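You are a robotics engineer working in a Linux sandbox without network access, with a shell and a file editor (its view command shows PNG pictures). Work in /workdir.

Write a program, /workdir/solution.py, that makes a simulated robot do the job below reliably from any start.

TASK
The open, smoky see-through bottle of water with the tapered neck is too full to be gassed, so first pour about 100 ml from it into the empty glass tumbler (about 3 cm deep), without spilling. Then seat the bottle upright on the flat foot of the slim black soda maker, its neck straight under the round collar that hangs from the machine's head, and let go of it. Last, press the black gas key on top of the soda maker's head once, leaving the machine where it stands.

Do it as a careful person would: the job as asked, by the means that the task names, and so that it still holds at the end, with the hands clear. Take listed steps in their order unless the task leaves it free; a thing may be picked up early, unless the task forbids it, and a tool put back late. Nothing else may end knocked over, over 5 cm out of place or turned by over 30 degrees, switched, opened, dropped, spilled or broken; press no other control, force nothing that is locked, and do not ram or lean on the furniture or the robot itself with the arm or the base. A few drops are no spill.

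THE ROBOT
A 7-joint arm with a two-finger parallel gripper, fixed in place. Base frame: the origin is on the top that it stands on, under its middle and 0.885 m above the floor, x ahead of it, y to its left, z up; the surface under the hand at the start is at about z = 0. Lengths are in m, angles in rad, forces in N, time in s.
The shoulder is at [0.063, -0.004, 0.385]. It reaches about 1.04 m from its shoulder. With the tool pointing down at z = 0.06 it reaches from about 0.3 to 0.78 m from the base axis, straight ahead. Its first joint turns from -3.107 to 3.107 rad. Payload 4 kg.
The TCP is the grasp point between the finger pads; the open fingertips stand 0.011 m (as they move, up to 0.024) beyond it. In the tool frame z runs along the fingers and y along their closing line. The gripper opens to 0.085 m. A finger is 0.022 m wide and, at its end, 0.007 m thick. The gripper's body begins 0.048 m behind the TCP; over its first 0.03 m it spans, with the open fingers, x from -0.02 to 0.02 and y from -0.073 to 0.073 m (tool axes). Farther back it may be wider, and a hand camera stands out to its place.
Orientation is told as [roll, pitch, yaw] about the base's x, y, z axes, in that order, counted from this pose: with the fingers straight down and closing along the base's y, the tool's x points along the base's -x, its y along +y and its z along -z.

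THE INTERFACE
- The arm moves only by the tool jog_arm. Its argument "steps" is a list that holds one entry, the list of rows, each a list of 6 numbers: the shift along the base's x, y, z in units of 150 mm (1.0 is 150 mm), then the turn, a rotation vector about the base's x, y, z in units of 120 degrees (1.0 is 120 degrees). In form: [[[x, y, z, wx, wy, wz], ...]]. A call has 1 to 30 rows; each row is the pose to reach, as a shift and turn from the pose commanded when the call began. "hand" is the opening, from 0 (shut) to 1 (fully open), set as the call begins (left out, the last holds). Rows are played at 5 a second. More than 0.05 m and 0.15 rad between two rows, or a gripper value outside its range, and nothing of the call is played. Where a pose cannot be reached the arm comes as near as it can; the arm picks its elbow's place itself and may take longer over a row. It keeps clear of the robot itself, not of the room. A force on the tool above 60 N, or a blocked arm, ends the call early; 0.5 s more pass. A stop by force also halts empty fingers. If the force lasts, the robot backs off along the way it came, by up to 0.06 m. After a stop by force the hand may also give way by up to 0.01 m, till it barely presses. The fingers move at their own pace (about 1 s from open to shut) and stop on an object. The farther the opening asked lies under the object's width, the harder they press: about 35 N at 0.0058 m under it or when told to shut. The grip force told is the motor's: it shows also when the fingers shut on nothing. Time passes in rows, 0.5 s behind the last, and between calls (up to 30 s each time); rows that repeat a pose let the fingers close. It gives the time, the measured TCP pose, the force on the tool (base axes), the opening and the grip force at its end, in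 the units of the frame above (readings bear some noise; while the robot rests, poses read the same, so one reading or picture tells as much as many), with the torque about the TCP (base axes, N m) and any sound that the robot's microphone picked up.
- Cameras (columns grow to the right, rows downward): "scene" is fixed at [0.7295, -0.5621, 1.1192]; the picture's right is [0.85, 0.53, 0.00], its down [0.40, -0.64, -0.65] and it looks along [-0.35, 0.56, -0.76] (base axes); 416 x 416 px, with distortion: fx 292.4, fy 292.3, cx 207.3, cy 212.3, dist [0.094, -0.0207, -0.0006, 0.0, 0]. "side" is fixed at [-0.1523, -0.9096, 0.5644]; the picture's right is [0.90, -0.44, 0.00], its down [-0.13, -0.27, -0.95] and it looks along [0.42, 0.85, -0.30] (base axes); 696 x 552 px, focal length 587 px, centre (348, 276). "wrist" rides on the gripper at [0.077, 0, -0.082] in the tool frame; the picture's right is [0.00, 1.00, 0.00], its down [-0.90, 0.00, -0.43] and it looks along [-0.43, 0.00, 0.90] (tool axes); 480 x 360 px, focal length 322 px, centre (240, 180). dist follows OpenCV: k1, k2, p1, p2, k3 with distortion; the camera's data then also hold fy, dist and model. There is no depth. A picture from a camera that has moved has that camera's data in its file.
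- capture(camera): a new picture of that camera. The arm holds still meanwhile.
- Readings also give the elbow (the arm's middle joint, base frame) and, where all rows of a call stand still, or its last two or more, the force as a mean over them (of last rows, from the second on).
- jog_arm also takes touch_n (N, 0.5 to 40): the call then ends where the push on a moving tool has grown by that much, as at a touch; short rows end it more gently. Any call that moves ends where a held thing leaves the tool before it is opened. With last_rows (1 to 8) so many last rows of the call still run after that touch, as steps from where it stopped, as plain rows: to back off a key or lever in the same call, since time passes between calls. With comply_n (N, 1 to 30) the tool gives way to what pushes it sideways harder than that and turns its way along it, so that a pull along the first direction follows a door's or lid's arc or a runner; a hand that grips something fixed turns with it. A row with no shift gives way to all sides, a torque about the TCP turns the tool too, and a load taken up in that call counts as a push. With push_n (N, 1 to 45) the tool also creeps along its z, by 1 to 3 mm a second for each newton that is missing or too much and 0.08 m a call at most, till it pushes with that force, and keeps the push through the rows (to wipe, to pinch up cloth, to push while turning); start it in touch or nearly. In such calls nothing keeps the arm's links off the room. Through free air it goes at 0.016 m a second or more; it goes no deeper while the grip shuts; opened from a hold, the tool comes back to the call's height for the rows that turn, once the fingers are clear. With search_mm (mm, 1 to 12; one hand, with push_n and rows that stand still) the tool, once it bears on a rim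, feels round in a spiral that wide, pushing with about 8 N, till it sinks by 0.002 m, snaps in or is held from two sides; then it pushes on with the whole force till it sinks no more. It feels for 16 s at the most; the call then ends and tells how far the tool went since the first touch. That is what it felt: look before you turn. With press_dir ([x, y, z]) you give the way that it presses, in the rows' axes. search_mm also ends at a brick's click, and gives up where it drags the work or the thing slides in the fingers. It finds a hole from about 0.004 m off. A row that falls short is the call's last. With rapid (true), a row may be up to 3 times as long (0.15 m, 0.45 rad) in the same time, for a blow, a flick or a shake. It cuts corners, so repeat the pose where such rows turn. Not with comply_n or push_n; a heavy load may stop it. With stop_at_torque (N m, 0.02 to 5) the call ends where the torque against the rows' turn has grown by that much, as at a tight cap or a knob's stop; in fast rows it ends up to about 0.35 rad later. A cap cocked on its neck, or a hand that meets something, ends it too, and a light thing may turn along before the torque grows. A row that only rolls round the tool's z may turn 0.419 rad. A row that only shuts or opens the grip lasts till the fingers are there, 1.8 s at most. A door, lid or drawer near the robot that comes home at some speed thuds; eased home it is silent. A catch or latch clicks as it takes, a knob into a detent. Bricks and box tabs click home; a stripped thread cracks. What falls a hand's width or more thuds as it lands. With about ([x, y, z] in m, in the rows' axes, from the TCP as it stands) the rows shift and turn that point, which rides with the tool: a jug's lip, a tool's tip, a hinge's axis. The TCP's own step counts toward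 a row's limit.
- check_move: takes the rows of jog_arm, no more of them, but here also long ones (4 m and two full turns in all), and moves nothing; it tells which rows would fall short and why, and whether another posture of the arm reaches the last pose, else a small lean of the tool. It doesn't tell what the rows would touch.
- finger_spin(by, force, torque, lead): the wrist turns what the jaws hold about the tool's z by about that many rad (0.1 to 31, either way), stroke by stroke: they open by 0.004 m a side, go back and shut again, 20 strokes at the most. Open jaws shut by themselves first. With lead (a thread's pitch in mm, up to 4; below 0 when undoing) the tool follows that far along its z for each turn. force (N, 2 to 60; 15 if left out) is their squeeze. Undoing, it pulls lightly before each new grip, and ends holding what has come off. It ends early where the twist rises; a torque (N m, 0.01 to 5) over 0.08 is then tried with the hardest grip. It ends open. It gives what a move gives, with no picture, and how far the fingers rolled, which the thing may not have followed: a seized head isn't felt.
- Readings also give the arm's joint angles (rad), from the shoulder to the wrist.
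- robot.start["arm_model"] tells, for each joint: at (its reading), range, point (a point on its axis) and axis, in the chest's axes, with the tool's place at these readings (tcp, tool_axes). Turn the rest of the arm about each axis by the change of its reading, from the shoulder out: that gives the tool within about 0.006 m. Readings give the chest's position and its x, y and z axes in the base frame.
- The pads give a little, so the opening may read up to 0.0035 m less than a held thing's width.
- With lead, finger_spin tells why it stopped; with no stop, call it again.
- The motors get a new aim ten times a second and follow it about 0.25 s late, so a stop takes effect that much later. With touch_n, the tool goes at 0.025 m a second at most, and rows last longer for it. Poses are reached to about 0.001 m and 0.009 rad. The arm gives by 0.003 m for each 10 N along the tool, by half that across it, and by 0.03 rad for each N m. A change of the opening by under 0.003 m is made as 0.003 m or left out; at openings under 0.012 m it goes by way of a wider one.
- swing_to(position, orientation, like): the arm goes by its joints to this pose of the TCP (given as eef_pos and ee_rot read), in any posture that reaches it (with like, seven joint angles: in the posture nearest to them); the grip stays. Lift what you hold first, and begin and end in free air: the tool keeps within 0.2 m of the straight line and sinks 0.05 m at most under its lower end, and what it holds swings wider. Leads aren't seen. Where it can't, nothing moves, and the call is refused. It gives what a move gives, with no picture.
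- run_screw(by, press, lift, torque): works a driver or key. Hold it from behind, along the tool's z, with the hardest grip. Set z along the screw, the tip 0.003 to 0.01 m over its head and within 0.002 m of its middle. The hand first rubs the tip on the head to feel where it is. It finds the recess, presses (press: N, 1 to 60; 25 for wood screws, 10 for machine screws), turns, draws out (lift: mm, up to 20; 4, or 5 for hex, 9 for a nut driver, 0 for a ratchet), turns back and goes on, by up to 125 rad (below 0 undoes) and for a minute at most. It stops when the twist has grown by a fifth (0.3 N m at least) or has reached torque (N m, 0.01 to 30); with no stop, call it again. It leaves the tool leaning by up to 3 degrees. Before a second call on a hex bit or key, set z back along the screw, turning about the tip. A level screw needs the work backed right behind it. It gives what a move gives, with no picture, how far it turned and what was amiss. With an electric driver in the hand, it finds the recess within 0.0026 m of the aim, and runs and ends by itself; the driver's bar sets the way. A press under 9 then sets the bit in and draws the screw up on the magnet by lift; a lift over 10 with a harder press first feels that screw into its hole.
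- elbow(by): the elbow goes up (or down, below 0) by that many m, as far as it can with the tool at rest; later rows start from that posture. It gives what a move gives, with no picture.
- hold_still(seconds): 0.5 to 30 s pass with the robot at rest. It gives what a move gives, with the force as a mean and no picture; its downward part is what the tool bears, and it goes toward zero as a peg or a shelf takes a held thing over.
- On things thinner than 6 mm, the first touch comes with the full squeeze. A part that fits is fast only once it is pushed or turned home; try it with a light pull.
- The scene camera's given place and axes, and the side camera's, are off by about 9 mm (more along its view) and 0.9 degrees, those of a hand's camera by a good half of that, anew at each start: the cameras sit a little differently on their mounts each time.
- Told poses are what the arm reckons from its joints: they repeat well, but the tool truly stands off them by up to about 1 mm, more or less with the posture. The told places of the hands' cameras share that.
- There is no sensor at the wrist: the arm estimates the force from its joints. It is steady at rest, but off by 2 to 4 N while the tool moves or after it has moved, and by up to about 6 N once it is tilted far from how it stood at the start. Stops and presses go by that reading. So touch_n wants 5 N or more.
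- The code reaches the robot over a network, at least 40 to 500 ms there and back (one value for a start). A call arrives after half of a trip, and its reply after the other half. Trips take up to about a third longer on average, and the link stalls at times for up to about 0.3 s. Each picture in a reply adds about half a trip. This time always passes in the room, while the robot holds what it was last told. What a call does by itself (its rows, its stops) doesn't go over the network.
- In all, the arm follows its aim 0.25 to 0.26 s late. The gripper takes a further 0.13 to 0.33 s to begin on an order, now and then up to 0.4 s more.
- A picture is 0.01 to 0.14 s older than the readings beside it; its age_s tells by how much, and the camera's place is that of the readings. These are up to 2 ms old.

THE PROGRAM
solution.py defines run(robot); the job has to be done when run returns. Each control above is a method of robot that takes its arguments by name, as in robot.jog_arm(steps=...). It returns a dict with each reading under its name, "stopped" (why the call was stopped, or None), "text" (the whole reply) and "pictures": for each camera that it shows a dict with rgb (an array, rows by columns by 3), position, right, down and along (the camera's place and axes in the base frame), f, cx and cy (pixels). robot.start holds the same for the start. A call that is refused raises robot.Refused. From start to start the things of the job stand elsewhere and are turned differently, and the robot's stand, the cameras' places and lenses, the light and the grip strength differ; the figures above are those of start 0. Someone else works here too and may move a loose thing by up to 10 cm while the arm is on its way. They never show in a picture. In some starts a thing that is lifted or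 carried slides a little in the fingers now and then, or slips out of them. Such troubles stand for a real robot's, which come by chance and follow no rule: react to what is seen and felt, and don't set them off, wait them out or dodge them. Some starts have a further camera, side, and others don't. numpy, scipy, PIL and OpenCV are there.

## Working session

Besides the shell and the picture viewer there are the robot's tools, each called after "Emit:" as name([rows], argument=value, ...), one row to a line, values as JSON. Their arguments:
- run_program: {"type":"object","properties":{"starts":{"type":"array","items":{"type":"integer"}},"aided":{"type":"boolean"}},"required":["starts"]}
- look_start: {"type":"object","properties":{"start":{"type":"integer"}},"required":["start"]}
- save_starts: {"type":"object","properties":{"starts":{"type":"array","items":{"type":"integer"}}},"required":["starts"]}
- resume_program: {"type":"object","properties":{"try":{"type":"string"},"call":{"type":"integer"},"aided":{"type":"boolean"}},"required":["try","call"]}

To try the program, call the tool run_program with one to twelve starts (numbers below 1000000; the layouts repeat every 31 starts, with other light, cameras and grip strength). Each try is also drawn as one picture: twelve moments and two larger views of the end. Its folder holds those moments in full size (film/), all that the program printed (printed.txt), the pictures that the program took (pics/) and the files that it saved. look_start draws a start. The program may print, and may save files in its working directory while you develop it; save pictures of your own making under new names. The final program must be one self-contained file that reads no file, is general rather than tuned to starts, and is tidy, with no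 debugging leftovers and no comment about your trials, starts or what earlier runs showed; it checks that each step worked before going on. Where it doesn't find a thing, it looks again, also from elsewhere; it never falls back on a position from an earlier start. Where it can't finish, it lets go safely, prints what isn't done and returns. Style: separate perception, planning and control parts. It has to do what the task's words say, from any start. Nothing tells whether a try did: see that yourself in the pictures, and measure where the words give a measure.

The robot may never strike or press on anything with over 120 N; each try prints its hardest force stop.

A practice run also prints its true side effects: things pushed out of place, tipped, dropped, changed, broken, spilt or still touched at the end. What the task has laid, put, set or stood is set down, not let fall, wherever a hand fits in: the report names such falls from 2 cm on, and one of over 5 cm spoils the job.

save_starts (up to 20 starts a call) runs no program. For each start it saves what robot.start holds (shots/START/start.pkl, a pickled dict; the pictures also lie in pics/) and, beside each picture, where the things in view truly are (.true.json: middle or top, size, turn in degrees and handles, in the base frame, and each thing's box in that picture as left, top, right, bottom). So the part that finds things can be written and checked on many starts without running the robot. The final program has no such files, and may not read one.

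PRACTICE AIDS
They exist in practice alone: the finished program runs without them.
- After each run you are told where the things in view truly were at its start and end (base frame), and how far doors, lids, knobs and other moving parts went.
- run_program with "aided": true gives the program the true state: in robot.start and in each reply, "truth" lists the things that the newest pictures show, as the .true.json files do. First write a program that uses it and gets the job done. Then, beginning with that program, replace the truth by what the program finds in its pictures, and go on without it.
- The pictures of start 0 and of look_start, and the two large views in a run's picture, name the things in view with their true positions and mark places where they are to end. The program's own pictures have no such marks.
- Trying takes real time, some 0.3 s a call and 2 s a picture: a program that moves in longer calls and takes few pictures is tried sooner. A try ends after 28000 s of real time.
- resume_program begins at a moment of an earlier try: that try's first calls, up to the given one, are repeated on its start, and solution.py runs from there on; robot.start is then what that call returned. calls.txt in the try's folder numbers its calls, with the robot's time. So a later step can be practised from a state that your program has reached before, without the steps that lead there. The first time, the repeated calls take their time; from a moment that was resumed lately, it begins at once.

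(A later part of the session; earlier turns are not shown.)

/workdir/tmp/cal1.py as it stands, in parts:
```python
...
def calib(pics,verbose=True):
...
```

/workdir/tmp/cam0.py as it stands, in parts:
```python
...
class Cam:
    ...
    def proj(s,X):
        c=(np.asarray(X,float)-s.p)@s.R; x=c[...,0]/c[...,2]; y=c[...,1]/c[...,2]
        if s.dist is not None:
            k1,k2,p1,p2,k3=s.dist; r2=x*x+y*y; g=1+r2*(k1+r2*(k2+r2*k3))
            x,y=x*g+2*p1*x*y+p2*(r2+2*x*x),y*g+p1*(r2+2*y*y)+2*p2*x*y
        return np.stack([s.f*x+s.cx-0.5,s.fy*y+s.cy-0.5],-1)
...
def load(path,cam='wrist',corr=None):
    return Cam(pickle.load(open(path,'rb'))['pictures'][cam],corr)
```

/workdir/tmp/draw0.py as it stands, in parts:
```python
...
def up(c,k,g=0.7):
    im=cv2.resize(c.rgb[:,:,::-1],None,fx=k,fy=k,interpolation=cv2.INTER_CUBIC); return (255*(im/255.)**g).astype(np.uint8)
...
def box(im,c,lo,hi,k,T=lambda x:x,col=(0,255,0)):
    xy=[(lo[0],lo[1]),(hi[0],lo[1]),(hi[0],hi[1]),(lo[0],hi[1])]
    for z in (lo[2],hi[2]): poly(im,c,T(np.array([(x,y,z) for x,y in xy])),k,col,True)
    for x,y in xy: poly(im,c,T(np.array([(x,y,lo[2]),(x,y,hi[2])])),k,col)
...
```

Emit:
run_program(starts=[0,2,3,5,6,8,11,14], aided=true)

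```text
start 0: the program ran to its end; ended at 49 s after 30 calls; force stops 0; side effects: none; picture: runs/005_start0/film.png
truly, at the start (base frame, m): soda bottle middle [0.334, -0.013, 0.111], turned -90.0 degrees; tumbler middle [0.215, -0.318, 0.046], turned 178.0 degrees; soda maker stand top [0.733, 0.151, 0.016], turned -45.0 degrees; soda maker gas key middle [0.751, 0.168, 0.34], slid to -0.0 (shut 0.0, open 0.004); ice maker ice key middle [0.421, 0.407, 0.416], slid to -0.0 (shut 0.0, open 0.004); ice maker lid middle [0.603, 0.295, 0.407], turned to -0.0 degrees (shut 0.0, open 100.0); coffee machine lid middle [0.168, 0.387, 0.346], turned to -0.0 degrees (shut 0.0, open 100.0)
truly, at the end (base frame, m): soda bottle middle [0.334, -0.013, 0.111], turned -90.0 degrees; tumbler middle [0.215, -0.318, 0.046], turned 178.0 degrees; soda maker stand top [0.733, 0.151, 0.016], turned -45.0 degrees; soda maker gas key middle [0.751, 0.168, 0.34], slid to -0.0 (shut 0.0, open 0.004); soda maker bottle collar middle [0.733, 0.151, 0.269], slid to 0.0 (shut 0.0, open 0.03); ice maker lid middle [0.603, 0.295, 0.407], turned to -0.0 degrees (shut 0.0, open 100.0); coffee canister lid middle [0.815, 0.076, 0.21], turned 135.0 degrees; soda maker middle [0.768, 0.18, 0.19], turned -45.0 degrees; coffee canister middle [0.815, 0.076, 0.1], turned 135.0 degrees
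truly, parts that move: soda maker gas key slides from 0 (shut) to 4 (open) mm: -0 at the start, -0 to -0 on the way, -0 at the end; ice maker ice key slides from 0 (shut) to 4 (open) mm: -0 at the start, -0 to -0 on the way, -0 at the end; ice maker lid turns from 0 (shut) to 100 (open) degrees: -0 at the start, -0 to -0 on the way, -0 at the end; coffee machine lid turns from 0 (shut) to 100 (open) degrees: -0 at the start, -0 to -0 on the way, -0 at the end; soda maker bottle collar slides from 0 (shut) to 30 (open) mm: 0 at the start, 0 to 0 on the way, 0 at the end
survey 2 4 cpu 0.0 q [ 0.103  0.297 -1.576  1.497  0.522  1.072 -0.394] dev 0.06 clock 11.6
survey 0 2 cpu 0.0 q [-0.714  0.412 -2.094  1.991  1.264  0.593 -1.091] dev 0.01 clock 14.5
survey 0 2 cpu 0.0 q [-1.096  0.398 -2.274  1.712  0.599  1.152 -0.965] dev 0.01 clock 17.3
survey 0 2 cpu 0.0 q [-1.686  0.29  -2.18   1.993  0.997  0.398 -0.873] dev 0.04 clock 20.3
survey 0 2 cpu 0.0 q [-1.546  0.469 -2.253  1.712  0.724  1.23  -0.22 ] dev 0.03 clock 23.6
survey 0 2 cpu 0.0 q [-2.309  0.476 -2.244  1.707  0.733  1.243 -0.658] dev 0.04 clock 26.4
tumbler 51 2 cpu 0.0 q [-2.683  1.798 -2.168  2.087  1.045  1.52   0.501] dev 0.05 clock 31.4
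tumbler_low 55 2 cpu 0.0 q [-2.574  1.494 -0.778  1.475 -0.084  1.325  2.314] dev 0.00 clock 38.2
bottle 65 2 cpu 0.0 q [-2.072  1.227 -0.956  1.929 -0.014  1.199  2.18 ] dev 0.01 clock 40.4
bottle_low 63 2 cpu 0.0 q [-2.354  1.531 -0.78   1.962  0.024  1.154  2.351] dev 0.00 clock 42.0
maker 13 2 cpu 0.0 q [-1.395  1.4   -1.353  1.758 -0.033  0.616  1.635] dev 0.01 clock 46.1
maker_top 9 2 cpu 0.0 q [-1.143  0.812 -1.318  1.508 -0.038  0.845  1.134] dev 0.03 clock 48.4

start 2: the program ran to its end; ended at 53 s after 26 calls; force stops 0; side effects: none; picture: runs/005_start2/film.png
truly, at the start (base frame, m): soda bottle middle [0.229, 0.429, 0.111], turned 1.0 degrees; tumbler middle [0.36, -0.029, 0.046], turned -174.0 degrees; soda maker stand top [0.312, 0.625, 0.016], turned 0.0 degrees; soda maker gas key middle [0.312, 0.65, 0.34], slid to -0.0 (shut 0.0, open 0.004)
truly, at the end (base frame, m): soda bottle middle [0.229, 0.429, 0.111], turned 1.0 degrees; tumbler middle [0.36, -0.029, 0.046], turned -174.0 degrees; soda maker stand top [0.312, 0.625, 0.016], turned 0.0 degrees; soda maker gas key middle [0.312, 0.65, 0.34], slid to -0.0 (shut 0.0, open 0.004); soda maker bottle collar middle [0.312, 0.625, 0.269], slid to 0.0 (shut 0.0, open 0.03); coffee canister lid middle [0.422, 0.63, 0.21], turned 180.0 degrees; ice maker lid middle [0.119, 0.635, 0.407], turned to -0.0 degrees (shut 0.0, open 100.0); soda maker middle [0.316, 0.67, 0.19], turned 0.0 degrees; coffee canister middle [0.422, 0.63, 0.1], turned 180.0 degrees; ice maker middle [0.04, 0.635, 0.205], turned 90.0 degrees
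truly, parts that move: soda maker gas key slides from 0 (shut) to 4 (open) mm: -0 at the start, -0 to -0 on the way, -0 at the end; soda maker bottle collar slides from 0 (shut) to 30 (open) mm: 0 at the start, 0 to 0 on the way, 0 at the end; ice maker lid turns from 0 (shut) to 100 (open) degrees: -0 at the start, -0 to -0 on the way, -0 at the end; ice maker ice key slides from 0 (shut) to 4 (open) mm: -0 at the start, -0 to -0 on the way, -0 at the end
survey 2 2 cpu 0.0 q [ 0.096  0.297 -1.585  1.499  0.524  1.072 -0.401] dev 0.05 clock 10.3
survey 0 2 cpu 0.0 q [-1.002  0.284 -2.185  1.991  0.969  0.389 -0.846] dev 0.02 clock 14.4
survey 0 2 cpu 0.0 q [-1.382  0.307 -2.375  1.712  0.405  1.072 -0.782] dev 0.07 clock 17.6
survey 0 2 cpu 0.0 q [-1.927  0.225 -2.318  1.99   0.698  0.316 -0.602] dev 0.04 clock 21.1
survey 0 2 cpu 0.0 q [-1.785  0.372 -2.302  1.717  0.55   1.121 -0.051] dev 0.06 clock 24.7
survey 0 2 cpu 0.0 q [-2.433  0.426 -2.265  1.716  0.646  1.176 -0.576] dev 0.05 clock 27.8
tumbler 67 2 cpu 0.0 q [-1.913  1.566 -1.906  2.143  0.824  1.278  0.792] dev 0.02 clock 32.9
tumbler_low 71 2 cpu 0.0 q [-1.773  1.676 -1.087  1.541  0.293  1.381  2.025] dev 0.01 clock 37.8
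bottle 81 2 cpu 0.0 q [-0.641  1.396 -1.183  1.984  0.04   0.73   1.831] dev 0.01 clock 42.9
bottle_low 86 2 cpu 0.0 q [-0.365  1.78  -1.143  1.477  0.082  1.166  2.014] dev 0.01 clock 45.5
maker 19 2 cpu 0.0 q [-0.531  1.367 -1.342  1.977 -0.127  0.41   1.714] dev 0.00 clock 48.9
maker_top 12 2 cpu 0.0 q [-0.183  0.731 -1.23   1.742 -0.195  0.583  1.215] dev 0.01 clock 52.2

start 3: the program ran to its end; ended at 44 s after 25 calls; force stops 0; side effects: none; picture: runs/005_start3/film.png
truly, at the start (base frame, m): soda bottle middle [0.218, 0.429, 0.111], turned -72.0 degrees; tumbler middle [0.14, 0.276, 0.046], turned -116.0 degrees; soda maker stand top [0.486, 0.54, 0.016], turned -45.0 degrees; soda maker gas key middle [0.503, 0.557, 0.34], slid to -0.0 (shut 0.0, open 0.004); coffee machine lid middle [-0.079, 0.776, 0.346], turned to -0.0 degrees (shut 0.0, open 100.0)
truly, at the end (base frame, m): soda bottle middle [0.218, 0.429, 0.111], turned -72.0 degrees; tumbler middle [0.14, 0.276, 0.046], turned -116.0 degrees; soda maker stand top [0.486, 0.54, 0.016], turned -45.0 degrees; soda maker gas key middle [0.503, 0.557, 0.34], slid to -0.0 (shut 0.0, open 0.004); soda maker bottle collar middle [0.486, 0.54, 0.269], slid to 0.0 (shut 0.0, open 0.03); ice maker lid middle [0.356, 0.684, 0.407], turned to -0.0 degrees (shut 0.0, open 100.0); coffee canister lid middle [0.567, 0.465, 0.21], turned 135.0 degrees; soda maker middle [0.52, 0.569, 0.19], turned -45.0 degrees; coffee canister middle [0.567, 0.465, 0.1], turned 135.0 degrees
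truly, parts that move: soda maker gas key slides from 0 (shut) to 4 (open) mm: -0 at the start, -0 to -0 on the way, -0 at the end; coffee machine lid turns from 0 (shut) to 100 (open) degrees: -0 at the start, -0 to -0 on the way, -0 at the end; ice maker lid turns from 0 (shut) to 100 (open) degrees: -0 at the start, -0 to -0 on the way, -0 at the end; ice maker ice key slides from 0 (shut) to 4 (open) mm: -0 at the start, -0 to -0 on the way, -0 at the end; soda maker bottle collar slides from 0 (shut) to 30 (open) mm: 0 at the start, 0 to 0 on the way, 0 at the end
survey 2 2 cpu 0.0 q [ 0.148  0.443 -1.742  1.499  0.757  1.182 -0.571] dev 0.06 clock 7.0
survey 0 2 cpu 0.0 q [-0.864  0.337 -2.133  1.99   1.122  0.476 -0.986] dev 0.01 clock 10.5
survey 0 2 cpu 0.0 q [-1.098  0.403 -2.281  1.717  0.606  1.148 -0.976] dev 0.02 clock 13.5
survey 0 2 cpu 0.0 q [-1.904  0.23  -2.304  1.993  0.742  0.316 -0.642] dev 0.05 clock 16.9
survey 0 2 cpu 0.0 q [-1.78   0.374 -2.297  1.716  0.55   1.124 -0.049] dev 0.06 clock 20.2
survey 0 2 cpu 0.0 q [-2.417  0.431 -2.26   1.712  0.653  1.182 -0.578] dev 0.07 clock 22.9
tumbler 85 2 cpu 0.0 q [-0.74   1.789 -1.878  2.126  0.806  1.363  0.935] dev 0.01 clock 29.2
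tumbler_low 95 2 cpu 0.0 q [-0.246  1.735 -1.197  1.382  0.384  1.583  1.981] dev 0.01 clock 33.2
bottle 88 2 cpu 0.0 q [-0.138  1.587 -1.293  1.325  0.251  1.356  1.785] dev 0.01 clock 35.1
bottle_low 87 2 cpu 0.0 q [-0.445  1.805 -1.264  1.464  0.187  1.257  1.883] dev 0.01 clock 36.9
maker TROUBLE no free way to that pose
maker_top 15 2 cpu 0.0 q [-0.215  0.188 -1.103  1.824  0.01   0.45   0.227] dev 0.04 clock 43.5

start 5: the program ran to its end; ended at 68 s after 38 calls; force stops 0; side effects: none; picture: runs/005_start5/film.png
truly, at the start (base frame, m): soda bottle middle [0.516, -0.02, 0.111], turned -29.0 degrees; tumbler middle [0.272, 0.287, 0.046], turned -51.0 degrees; soda maker stand top [0.775, 0.038, 0.016], turned -90.0 degrees; soda maker gas key middle [0.8, 0.038, 0.34], slid to -0.0 (shut 0.0, open 0.004)
truly, at the end (base frame, m): soda bottle middle [0.516, -0.02, 0.111], turned -29.0 degrees; tumbler middle [0.272, 0.287, 0.046], turned -51.0 degrees; soda maker stand top [0.775, 0.038, 0.016], turned -90.0 degrees; soda maker gas key middle [0.8, 0.038, 0.34], slid to -0.0 (shut 0.0, open 0.004); soda maker bottle collar middle [0.775, 0.038, 0.269], slid to 0.0 (shut 0.0, open 0.03); coffee canister lid middle [0.78, -0.072, 0.21], turned 90.0 degrees; ice maker lid middle [0.785, 0.232, 0.407], turned to -0.0 degrees (shut 0.0, open 100.0); soda maker middle [0.82, 0.034, 0.19], turned -90.0 degrees; coffee canister middle [0.78, -0.072, 0.1], turned 90.0 degrees; ice maker middle [0.785, 0.31, 0.205], turned 0.0 degrees
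truly, parts that move: soda maker gas key slides from 0 (shut) to 4 (open) mm: -0 at the start, -0 to -0 on the way, -0 at the end; ice maker lid turns from 0 (shut) to 100 (open) degrees: -0 at the start, -0 to -0 on the way, -0 at the end; soda maker bottle collar slides from 0 (shut) to 30 (open) mm: 0 at the start, 0 to 0 on the way, 0 at the end; coffee machine lid turns from 0 (shut) to 100 (open) degrees: -0 at the start, -0 to -0 on the way, -0 at the end; ice maker ice key slides from 0 (shut) to 4 (open) mm: -0 at the start, -0 to -0 on the way, -0 at the end
survey 2 4 cpu 0.0 q [ 0.155  0.44  -1.74   1.497  0.763  1.187 -0.583] dev 0.05 clock 8.5
survey 0 2 cpu 0.0 q [-0.838  0.347 -2.117  1.984  1.121  0.489 -0.972] dev 0.03 clock 12.6
survey 0 2 cpu 0.0 q [-1.098  0.401 -2.279  1.714  0.6    1.15  -0.967] dev 0.01 clock 16.0
survey 0 2 cpu 0.0 q [-1.885  0.234 -2.292  1.991  0.771  0.323 -0.67 ] dev 0.06 clock 19.9
survey 0 2 cpu 0.0 q [-1.775  0.374 -2.295  1.716  0.555  1.124 -0.052] dev 0.06 clock 23.7
survey 0 2 cpu 0.0 q [-2.421  0.426 -2.257  1.709  0.646  1.183 -0.574] dev 0.06 clock 26.9
tumbler 83 2 cpu 0.0 q [-0.75   1.499 -1.81   2.033  0.82   1.192  0.846] dev 0.01 clock 33.8
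tumbler_low 78 6 cpu 0.1 q [-1.079  1.801 -0.97   2.011  0.403  0.702  1.913] dev 0.01 clock 43.1
bottle 66 6 cpu 0.1 q [-1.637  1.395 -1.175  1.81   0.124  0.841  1.766] dev 0.01 clock 51.9
bottle_low 66 2 cpu 0.0 q [-1.693  1.799 -1.145  1.587  0.112  1.065  1.995] dev 0.01 clock 54.4
maker 22 5 cpu 0.1 q [-1.012  0.82  -1.011  2.391  0.08  -0.735  0.724] dev 0.00 clock 64.2
maker_top 12 2 cpu 0.0 q [-1.086  0.391 -1.11   2.049  0.003  0.026  0.435] dev 0.02 clock 67.9

start 6: the program ran to its end; ended at 67 s after 40 calls; force stops 0; side effects: none; picture: runs/005_start6/film.png
truly, at the start (base frame, m): soda bottle middle [0.374, 0.265, 0.111], turned -22.0 degrees; tumbler middle [0.029, 0.267, 0.046], turned 152.0 degrees; soda maker stand top [0.556, 0.61, 0.016], turned -45.0 degrees; soda maker gas key middle [0.574, 0.628, 0.34], slid to -0.0 (shut 0.0, open 0.004)
truly, at the end (base frame, m): soda bottle middle [0.374, 0.265, 0.111], turned -22.0 degrees; tumbler middle [0.029, 0.267, 0.046], turned 152.0 degrees; soda maker stand top [0.556, 0.61, 0.016], turned -45.0 degrees; soda maker gas key middle [0.574, 0.628, 0.34], slid to -0.0 (shut 0.0, open 0.004); soda maker bottle collar middle [0.557, 0.61, 0.269], slid to 0.0 (shut 0.0, open 0.03); coffee canister lid middle [0.638, 0.536, 0.21], turned 135.0 degrees; ice maker lid middle [0.427, 0.754, 0.407], turned to -0.0 degrees (shut 0.0, open 100.0); soda maker middle [0.591, 0.64, 0.19], turned -45.0 degrees; coffee canister middle [0.638, 0.536, 0.1], turned 135.0 degrees; ice maker middle [0.371, 0.81, 0.205], turned 45.0 degrees
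truly, parts that move: soda maker gas key slides from 0 (shut) to 4 (open) mm: -0 at the start, -0 to -0 on the way, -0 at the end; ice maker lid turns from 0 (shut) to 100 (open) degrees: -0 at the start, -0 to -0 on the way, -0 at the end; ice maker ice key slides from 0 (shut) to 4 (open) mm: -0 at the start, -0 to -0 on the way, -0 at the end; soda maker bottle collar slides from 0 (shut) to 30 (open) mm: 0 at the start, 0 to 0 on the way, 0 at the end; coffee machine lid turns from 0 (shut) to 100 (open) degrees: -0 at the start, -0 to -0 on the way, -0 at the end
survey 2 2 cpu 0.0 q [ 0.157  0.44  -1.737  1.497  0.763  1.189 -0.583] dev 0.05 clock 6.7
survey 0 2 cpu 0.0 q [-0.857  0.337 -2.128  1.986  1.117  0.482 -0.972] dev 0.01 clock 10.2
survey 0 2 cpu 0.0 q [-1.086  0.405 -2.272  1.714  0.609  1.154 -0.976] dev 0.03 clock 13.1
survey 0 2 cpu 0.0 q [-1.918  0.227 -2.316  1.995  0.744  0.316 -0.642] dev 0.04 clock 16.4
survey 0 2 cpu 0.0 q [-1.766  0.375 -2.292  1.716  0.56   1.129 -0.058] dev 0.07 clock 19.7
survey 0 2 cpu 0.0 q [-2.436  0.421 -2.264  1.712  0.641  1.173 -0.572] dev 0.05 clock 22.3
tumbler 95 2 cpu 0.0 q [-0.164  1.618 -1.958  2.152  0.803  1.377  0.822] dev 0.05 clock 29.8
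tumbler_low 10 10 cpu 0.2 q [ 1.021  1.421  0.103  1.21   2.63  -1.817 -0.152] dev 0.01 clock 47.2
bottle 76 6 cpu 0.1 q [-0.063  1.063  0.422  1.831  2.063 -1.691 -0.072] dev 0.00 clock 54.6
bottle_low 74 2 cpu 0.0 q [-0.379  1.335  0.194  1.962  2.004 -1.602  0.211] dev 0.04 clock 56.4
maker 22 3 cpu 0.0 q [ 0.501  0.593 -0.213  2.234  0.394 -0.803 -0.009] dev 0.02 clock 63.6
maker_top 12 2 cpu 0.0 q [ 0.176  0.407 -0.717  1.885  0.124  0.035  0.199] dev 0.11 clock 67.0

start 8: the program ran to its end; ended at 61 s after 30 calls; force stops 0; side effects: none; picture: runs/005_start8/film.png
truly, at the start (base frame, m): soda bottle middle [0.504, 0.387, 0.111], turned 55.0 degrees; tumbler middle [0.02, 0.372, 0.046], turned 95.0 degrees; soda maker stand top [0.521, 0.575, 0.016], turned -45.0 degrees; soda maker gas key middle [0.539, 0.593, 0.34], slid to -0.0 (shut 0.0, open 0.004)
truly, at the end (base frame, m): soda bottle middle [0.504, 0.387, 0.111], turned 55.0 degrees; tumbler middle [0.02, 0.372, 0.046], turned 95.0 degrees; soda maker stand top [0.521, 0.575, 0.016], turned -45.0 degrees; soda maker gas key middle [0.539, 0.593, 0.34], slid to -0.0 (shut 0.0, open 0.004); soda maker bottle collar middle [0.521, 0.575, 0.269], slid to 0.0 (shut 0.0, open 0.03); coffee canister lid middle [0.602, 0.501, 0.21], turned 135.0 degrees; ice maker lid middle [0.391, 0.719, 0.407], turned to -0.0 degrees (shut 0.0, open 100.0); soda maker middle [0.555, 0.604, 0.19], turned -45.0 degrees; coffee canister middle [0.602, 0.501, 0.1], turned 135.0 degrees; ice maker middle [0.336, 0.774, 0.205], turned 45.0 degrees
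truly, parts that move: soda maker gas key slides from 0 (shut) to 4 (open) mm: -0 at the start, -0 to -0 on the way, -0 at the end; ice maker lid turns from 0 (shut) to 100 (open) degrees: -0 at the start, -0 to -0 on the way, -0 at the end; ice maker ice key slides from 0 (shut) to 4 (open) mm: -0 at the start, -0 to -0 on the way, -0 at the end; coffee machine lid turns from 0 (shut) to 100 (open) degrees: -0 at the start, -0 to -0 on the way, -0 at the end; soda maker bottle collar slides from 0 (shut) to 30 (open) mm: 0 at the start, 0 to 0 on the way, 0 at the end
survey 2 2 cpu 0.0 q [ 0.101  0.295 -1.576  1.496  0.517  1.072 -0.393] dev 0.06 clock 7.4
survey 0 2 cpu 0.0 q [-1.009  0.281 -2.192  1.993  0.976  0.393 -0.853] dev 0.01 clock 11.8
survey 0 2 cpu 0.0 q [-1.384  0.309 -2.379  1.717  0.41   1.066 -0.785] dev 0.07 clock 15.3
survey 0 2 cpu 0.0 q [-1.923  0.227 -2.32   1.993  0.726  0.316 -0.632] dev 0.04 clock 19.0
survey 0 2 cpu 0.0 q [-1.77   0.379 -2.293  1.716  0.555  1.124 -0.052] dev 0.07 clock 23.0
survey 0 2 cpu 0.0 q [-2.424  0.424 -2.258  1.709  0.646  1.182 -0.579] dev 0.06 clock 26.2
tumbler 89 2 cpu 0.0 q [-0.278  1.421 -1.524  2.161  0.627  0.836  1.131] dev 0.02 clock 34.3
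tumbler_low 95 2 cpu 0.0 q [-0.084  1.789 -1.22   1.641  0.401  1.182  1.831] dev 0.02 clock 37.9
bottle 78 3 cpu 0.1 q [-0.576  1.503 -1.281  1.433  0.22   0.948  1.616] dev 0.02 clock 42.7
bottle_low 79 2 cpu 0.0 q [-0.653  1.82  -1.349  1.19   0.141  1.234  1.854] dev 0.01 clock 45.9
maker 22 5 cpu 0.1 q [ 0.047  0.714 -0.817  2.368  0.079 -0.806  0.525] dev 0.03 clock 56.5
maker_top 12 2 cpu 0.0 q [-0.009  0.335 -0.89   2.026 -0.033 -0.014  0.353] dev 0.04 clock 60.4

start 11: the program ran to its end; ended at 52 s after 26 calls; force stops 0; side effects: none; picture: runs/005_start11/film.png
truly, at the start (base frame, m): soda bottle middle [0.389, 0.235, 0.111], turned 171.0 degrees; tumbler middle [0.34, -0.012, 0.046], turned -86.0 degrees; soda maker stand top [0.312, 0.625, 0.016], turned 0.0 degrees; soda maker gas key middle [0.312, 0.65, 0.34], slid to -0.0 (shut 0.0, open 0.004); ice maker ice key middle [-0.09, 0.585, 0.416], slid to -0.0 (shut 0.0, open 0.004); ice maker lid middle [0.119, 0.635, 0.407], turned to -0.0 degrees (shut 0.0, open 100.0); coffee machine lid middle [-0.254, 0.392, 0.346], turned to -0.0 degrees (shut 0.0, open 100.0); soda maker bottle collar middle [0.312, 0.625, 0.269], slid to 0.0 (shut 0.0, open 0.03); ice maker middle [0.04, 0.635, 0.205], turned 90.0 degrees; ice maker plug middle [-0.06, 0.297, 0.09], turned 180.0 degrees
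truly, at the end (base frame, m): soda bottle middle [0.389, 0.235, 0.111], turned 171.0 degrees; soda maker stand top [0.312, 0.625, 0.016], turned 0.0 degrees; soda maker gas key middle [0.312, 0.65, 0.34], slid to -0.0 (shut 0.0, open 0.004); soda maker bottle collar middle [0.312, 0.625, 0.269], slid to 0.0 (shut 0.0, open 0.03); ice maker lid middle [0.119, 0.635, 0.407], turned to -0.0 degrees (shut 0.0, open 100.0); coffee canister lid middle [0.422, 0.63, 0.21], turned 180.0 degrees; soda maker middle [0.316, 0.67, 0.19], turned 0.0 degrees; coffee canister middle [0.422, 0.63, 0.1], turned 180.0 degrees
truly, parts that move: soda maker gas key slides from 0 (shut) to 4 (open) mm: -0 at the start, -0 to -0 on the way, -0 at the end; ice maker ice key slides from 0 (shut) to 4 (open) mm: -0 at the start, -0 to -0 on the way, -0 at the end; ice maker lid turns from 0 (shut) to 100 (open) degrees: -0 at the start, -0 to -0 on the way, -0 at the end; coffee machine lid turns from 0 (shut) to 100 (open) degrees: -0 at the start, -0 to -0 on the way, -0 at the end; soda maker bottle collar slides from 0 (shut) to 30 (open) mm: 0 at the start, 0 to 0 on the way, 0 at the end
survey 2 2 cpu 0.0 q [ 0.096  0.302 -1.592  1.499  0.531  1.073 -0.405] dev 0.05 clock 7.3
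survey 0 2 cpu 0.0 q [-0.993  0.284 -2.182  1.986  0.965  0.398 -0.846] dev 0.03 clock 11.7
survey 0 2 cpu 0.0 q [-1.393  0.307 -2.384  1.717  0.408  1.066 -0.778] dev 0.06 clock 15.2
survey 0 2 cpu 0.0 q [-1.927  0.225 -2.318  1.99   0.707  0.318 -0.609] dev 0.04 clock 18.9
survey 0 2 cpu 0.0 q [-1.78   0.37  -2.295  1.714  0.55   1.124 -0.045] dev 0.06 clock 22.8
survey 0 2 cpu 0.0 q [-2.426  0.428 -2.26   1.712  0.646  1.18  -0.578] dev 0.06 clock 26.1
tumbler 71 2 cpu 0.0 q [-1.745  1.621 -1.936  2.011  0.791  1.466  0.946] dev 0.04 clock 32.0
tumbler_low 71 2 cpu 0.0 q [-1.827  1.677 -1.08   1.625  0.323  1.347  2.011] dev 0.01 clock 36.7
bottle 77 2 cpu 0.0 q [-1.052  1.415 -1.182  1.644  0.093  1.197  1.874] dev 0.00 clock 40.2
bottle_low 79 2 cpu 0.0 q [-1.051  1.709 -1.126  1.456  0.08   1.36   2.021] dev 0.00 clock 42.5
maker 21 3 cpu 0.1 q [-0.476  1.225 -1.353  1.965 -0.143  0.405  1.602] dev 0.01 clock 47.9
maker_top 9 2 cpu 0.0 q [-0.356  0.695 -1.459  1.796 -0.019  0.572  0.941] dev 0.00 clock 51.3

start 14: the program ran to its end; ended at 53 s after 26 calls; force stops 0; side effects: none; picture: runs/005_start14/film.png
truly, at the start (base frame, m): soda bottle middle [0.294, 0.519, 0.111], turned -104.0 degrees; tumbler middle [0.205, 0.187, 0.046], turned 43.0 degrees; soda maker stand top [0.592, 0.646, 0.016], turned -45.0 degrees; soda maker gas key middle [0.61, 0.663, 0.34], slid to -0.0 (shut 0.0, open 0.004)
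truly, at the end (base frame, m): soda bottle middle [0.294, 0.519, 0.111], turned -104.0 degrees; tumbler middle [0.205, 0.187, 0.046], turned 43.0 degrees; soda maker stand top [0.592, 0.646, 0.016], turned -45.0 degrees; soda maker gas key middle [0.61, 0.663, 0.34], slid to -0.0 (shut 0.0, open 0.004); soda maker bottle collar middle [0.592, 0.646, 0.269], slid to 0.0 (shut 0.0, open 0.03); coffee canister lid middle [0.673, 0.571, 0.21], turned 135.0 degrees; ice maker lid middle [0.462, 0.79, 0.407], turned to -0.0 degrees (shut 0.0, open 100.0); soda maker middle [0.626, 0.675, 0.19], turned -45.0 degrees; coffee canister middle [0.673, 0.571, 0.1], turned 135.0 degrees; ice maker middle [0.407, 0.845, 0.205], turned 45.0 degrees
truly, parts that move: soda maker gas key slides from 0 (shut) to 4 (open) mm: -0 at the start, -0 to -0 on the way, -0 at the end; ice maker lid turns from 0 (shut) to 100 (open) degrees: -0 at the start, -0 to -0 on the way, -0 at the end; soda maker bottle collar slides from 0 (shut) to 30 (open) mm: 0 at the start, 0 to 0 on the way, 0 at the end
survey 2 2 cpu 0.0 q [ 0.161  0.44  -1.731  1.492  0.754  1.189 -0.569] dev 0.06 clock 7.0
survey 0 2 cpu 0.0 q [-0.84   0.349 -2.119  1.99   1.131  0.487 -0.983] dev 0.02 clock 11.1
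survey 0 2 cpu 0.0 q [-1.091  0.4   -2.272  1.714  0.602  1.152 -0.965] dev 0.02 clock 14.6
survey 0 2 cpu 0.0 q [-1.904  0.232 -2.306  1.993  0.747  0.318 -0.646] dev 0.05 clock 18.5
survey 0 2 cpu 0.0 q [-1.775  0.374 -2.295  1.716  0.555  1.124 -0.052] dev 0.06 clock 22.4
survey 0 2 cpu 0.0 q [-2.431  0.424 -2.258  1.712  0.641  1.175 -0.572] dev 0.05 clock 25.6
tumbler 83 2 cpu 0.0 q [-1.086  1.518 -1.869  2.197  0.703  1.307  0.967] dev 0.01 clock 31.6
tumbler_low 83 2 cpu 0.0 q [-1.234  1.852 -1.241  1.805  0.574  1.382  1.772] dev 0.03 clock 35.4
bottle 81 2 cpu 0.0 q [-0.408  1.496 -1.292  1.707  0.159  0.771  1.637] dev 0.01 clock 39.1
bottle_low 83 2 cpu 0.0 q [-0.454  1.843 -1.295  1.548  0.164  0.93   1.859] dev 0.01 clock 41.5
maker 22 2 cpu 0.0 q [ 0.229  0.747 -0.644  2.059  0.152 -0.616  0.389] dev 0.02 clock 48.4
maker_top 12 2 cpu 0.0 q [ 0.314  0.487 -0.588  1.723  0.014  0.098  0.316] dev 0.00 clock 51.9
```

```bash
cd /workdir
cat > tmp/d5.py <<'E'
import sys; sys.path.insert(0,'tmp')
from cal1 import *
exec(open('src/a_head.py').read()+open('src/b_shapes.py').read())
ims=[];im2=[]
for s in (0,2,3,5,6,8,11,14):
    st,T,log=pickle.load(open(f'runs/005_start{s}/data.pkl','rb'))
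    x=calib([l[1] for l in log],False); np.save(f'tmp/corr{s}.npy',x); x6=calib([l[1] for l in log[:6]],False); print(s,x,x6-x)
    for tag,out in (('bottle_low',ims),('bottle',im2)):
        c=Cam([l[1] for l in log if l[0]==tag][0],x); b=T['soda bottle']['centre']; u=c.proj(b)[0]
        im=up(c,1.7,0.7); u=int(u*1.7); out.append(im[20:570,u-115:u+115])
cv2.imwrite('tmp/v.png',np.vstack([np.hstack(ims),np.hstack(im2)]))
E
python3 tmp/d5.py
```

```text
0 [-0.0027 -0.0009  0.0014  0.0023 -0.0018  0.0045] [-0.0025 -0.0005  0.0002 -0.0005  0.003  -0.0018]
2 [0.0011 0.0005 0.0065 0.0058 0.0132 0.0068] [-0.0015 -0.0048 -0.0004 -0.0054  0.0011 -0.0035]
3 [-0.004   0.0001 -0.0034  0.0089 -0.0021  0.0046] [-0.0014  0.0019  0.0025  0.0015  0.0004 -0.0035]
5 [ 0.004  -0.0001  0.0111  0.0109 -0.0032 -0.0082] [-0.0002 -0.0053 -0.0013 -0.0061 -0.0001 -0.0003]
6 [-0.0038  0.0066 -0.0008  0.0076 -0.0028 -0.005 ] [ 0.0003 -0.004  -0.0024 -0.0032 -0.001   0.0009]
8 [-0.0007 -0.0013  0.003  -0.0023 -0.002   0.0088] [ 0.0013  0.0009 -0.0004  0.001   0.0008  0.0032]
11 [ 0.0004  0.0029  0.0047 -0.004   0.006   0.0076] [ 0.0005  0.0038 -0.0011  0.0066  0.0004 -0.0002]
14 [-0.0005 -0.005   0.0066  0.0019 -0.0037 -0.0025] [ 0.0037 -0.0012 -0.0019  0.0001 -0.0041  0.0022]
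```

View /workdir/tmp/v.png

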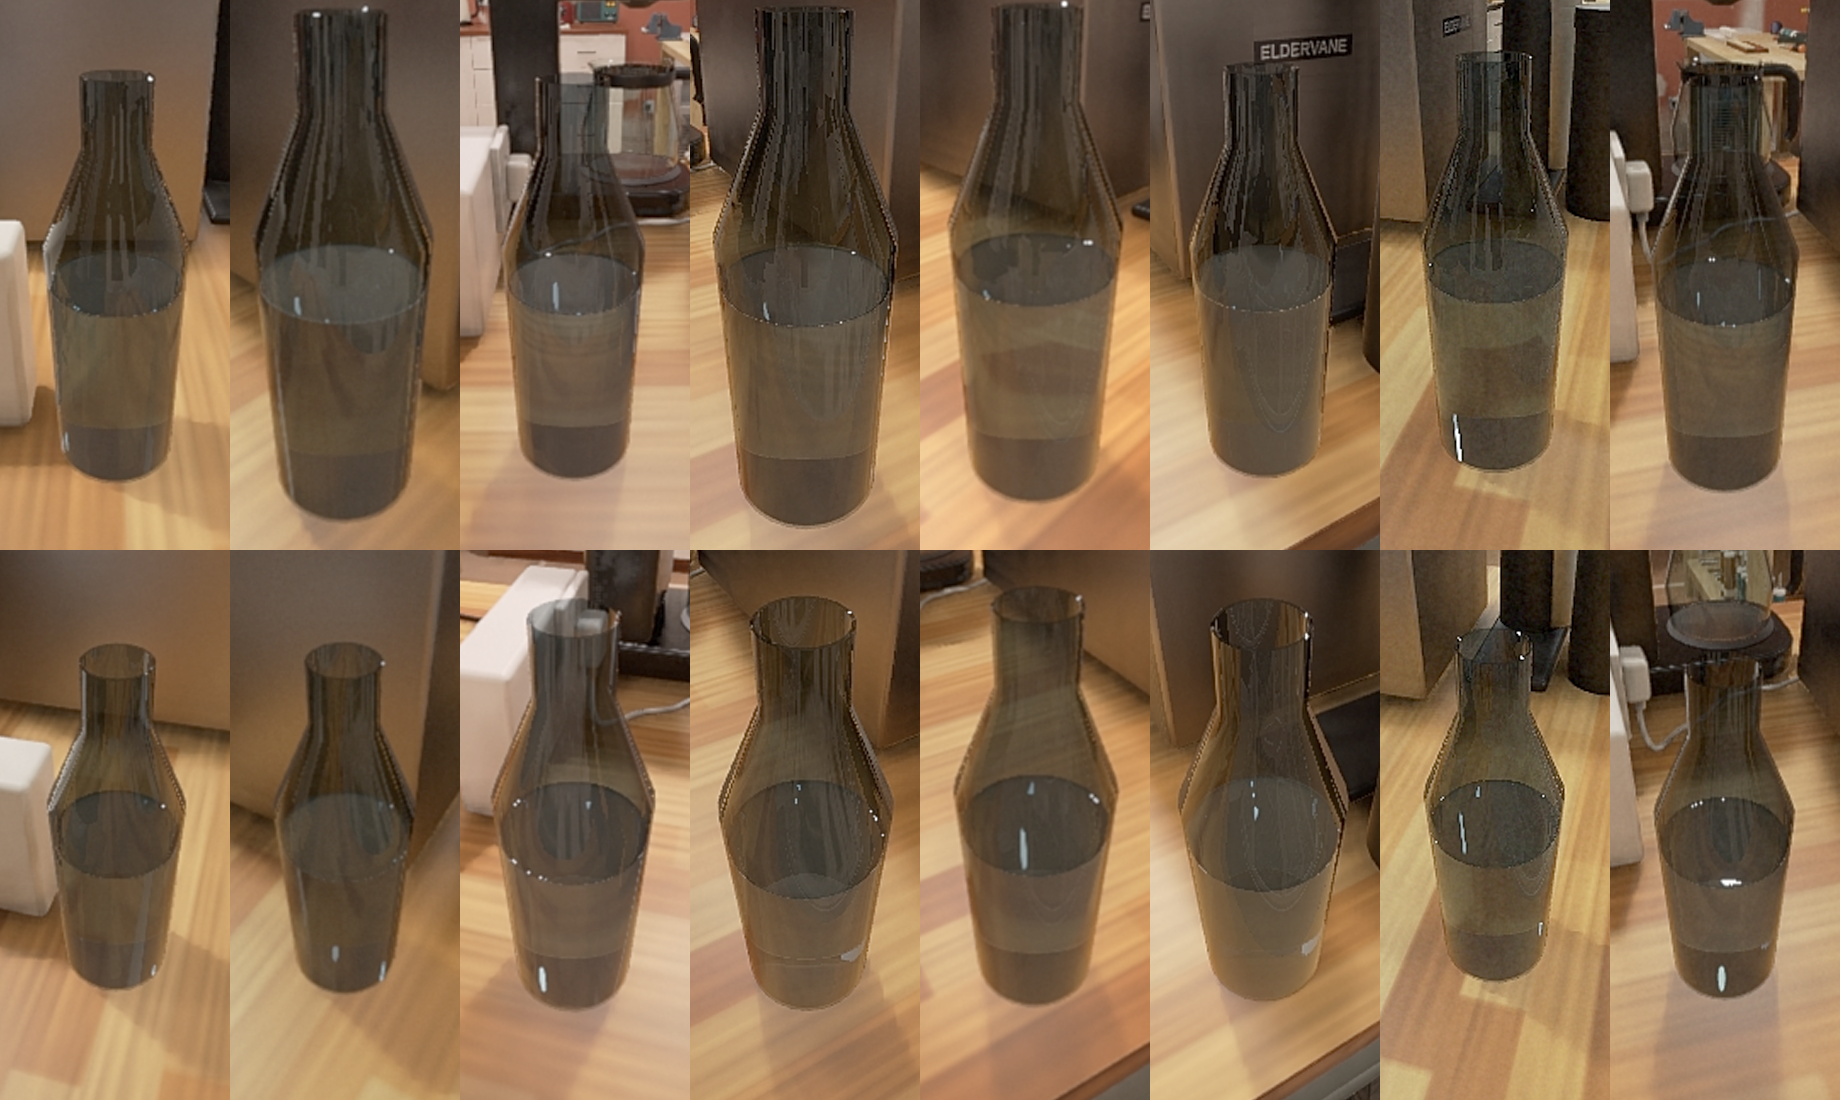

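```bash
cd /workdir && cat > tmp/d6.py <<'E'
import sys; sys.path.insert(0,'tmp')
from cal1 import *
exec(open('src/a_head.py').read()+open('src/b_shapes.py').read())
ims=[]
for s in (0,5,11):
    st,T,log=pickle.load(open(f'runs/005_start{s}/data.pkl','rb')); x=np.load(f'tmp/corr{s}.npy')
    m=np.mean([l[1]['rgb'] for l in log],0).astype(np.uint8)
    pic=dict(rgb=m,position=[0.077,0,-0.0825],right=[0,1,0],down=[-0.9028,0,-0.43],along=[-0.43,0,0.9028],f=321.7,cx=240,cy=180)
    c=Cam(pic,x); k=3.5; im=up(c,k,0.7)
    for sg in (-1,1):
        box(im,c,(-0.011,sg*0.0427,-0.0265),(0.011,sg*0.0497,0.011),k)
    ims.append(im[int(205*k):])
    print(np.mean([l[3].T@(l[1]['position']-l[2]) for l in log],0),np.mean([l[3].T@(l[1]['along']) for l in log],0))
cv2.imwrite('tmp/v.png',np.vstack(ims)[:,:])
E
python3 tmp/d6.py && python3 -c "
import cv2; im=cv2.imread('/workdir/tmp/v.png'); import numpy as np
h=im.shape[0]//3
cv2.imwrite('/workdir/tmp/v.png',np.hstack([np.hstack([im[i*h:i*h+h,220:520],im[i*h:i*h+h,1230:1530]]) for i in range(3)]))"
```

```text
[ 0.078  -0.0004 -0.0819] [-0.4302 -0.0012  0.9027]
[ 0.0776 -0.0003 -0.0824] [-0.4304  0.0013  0.9026]
[ 0.0774  0.0001 -0.0821] [-0.4311  0.0002  0.9023]
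```

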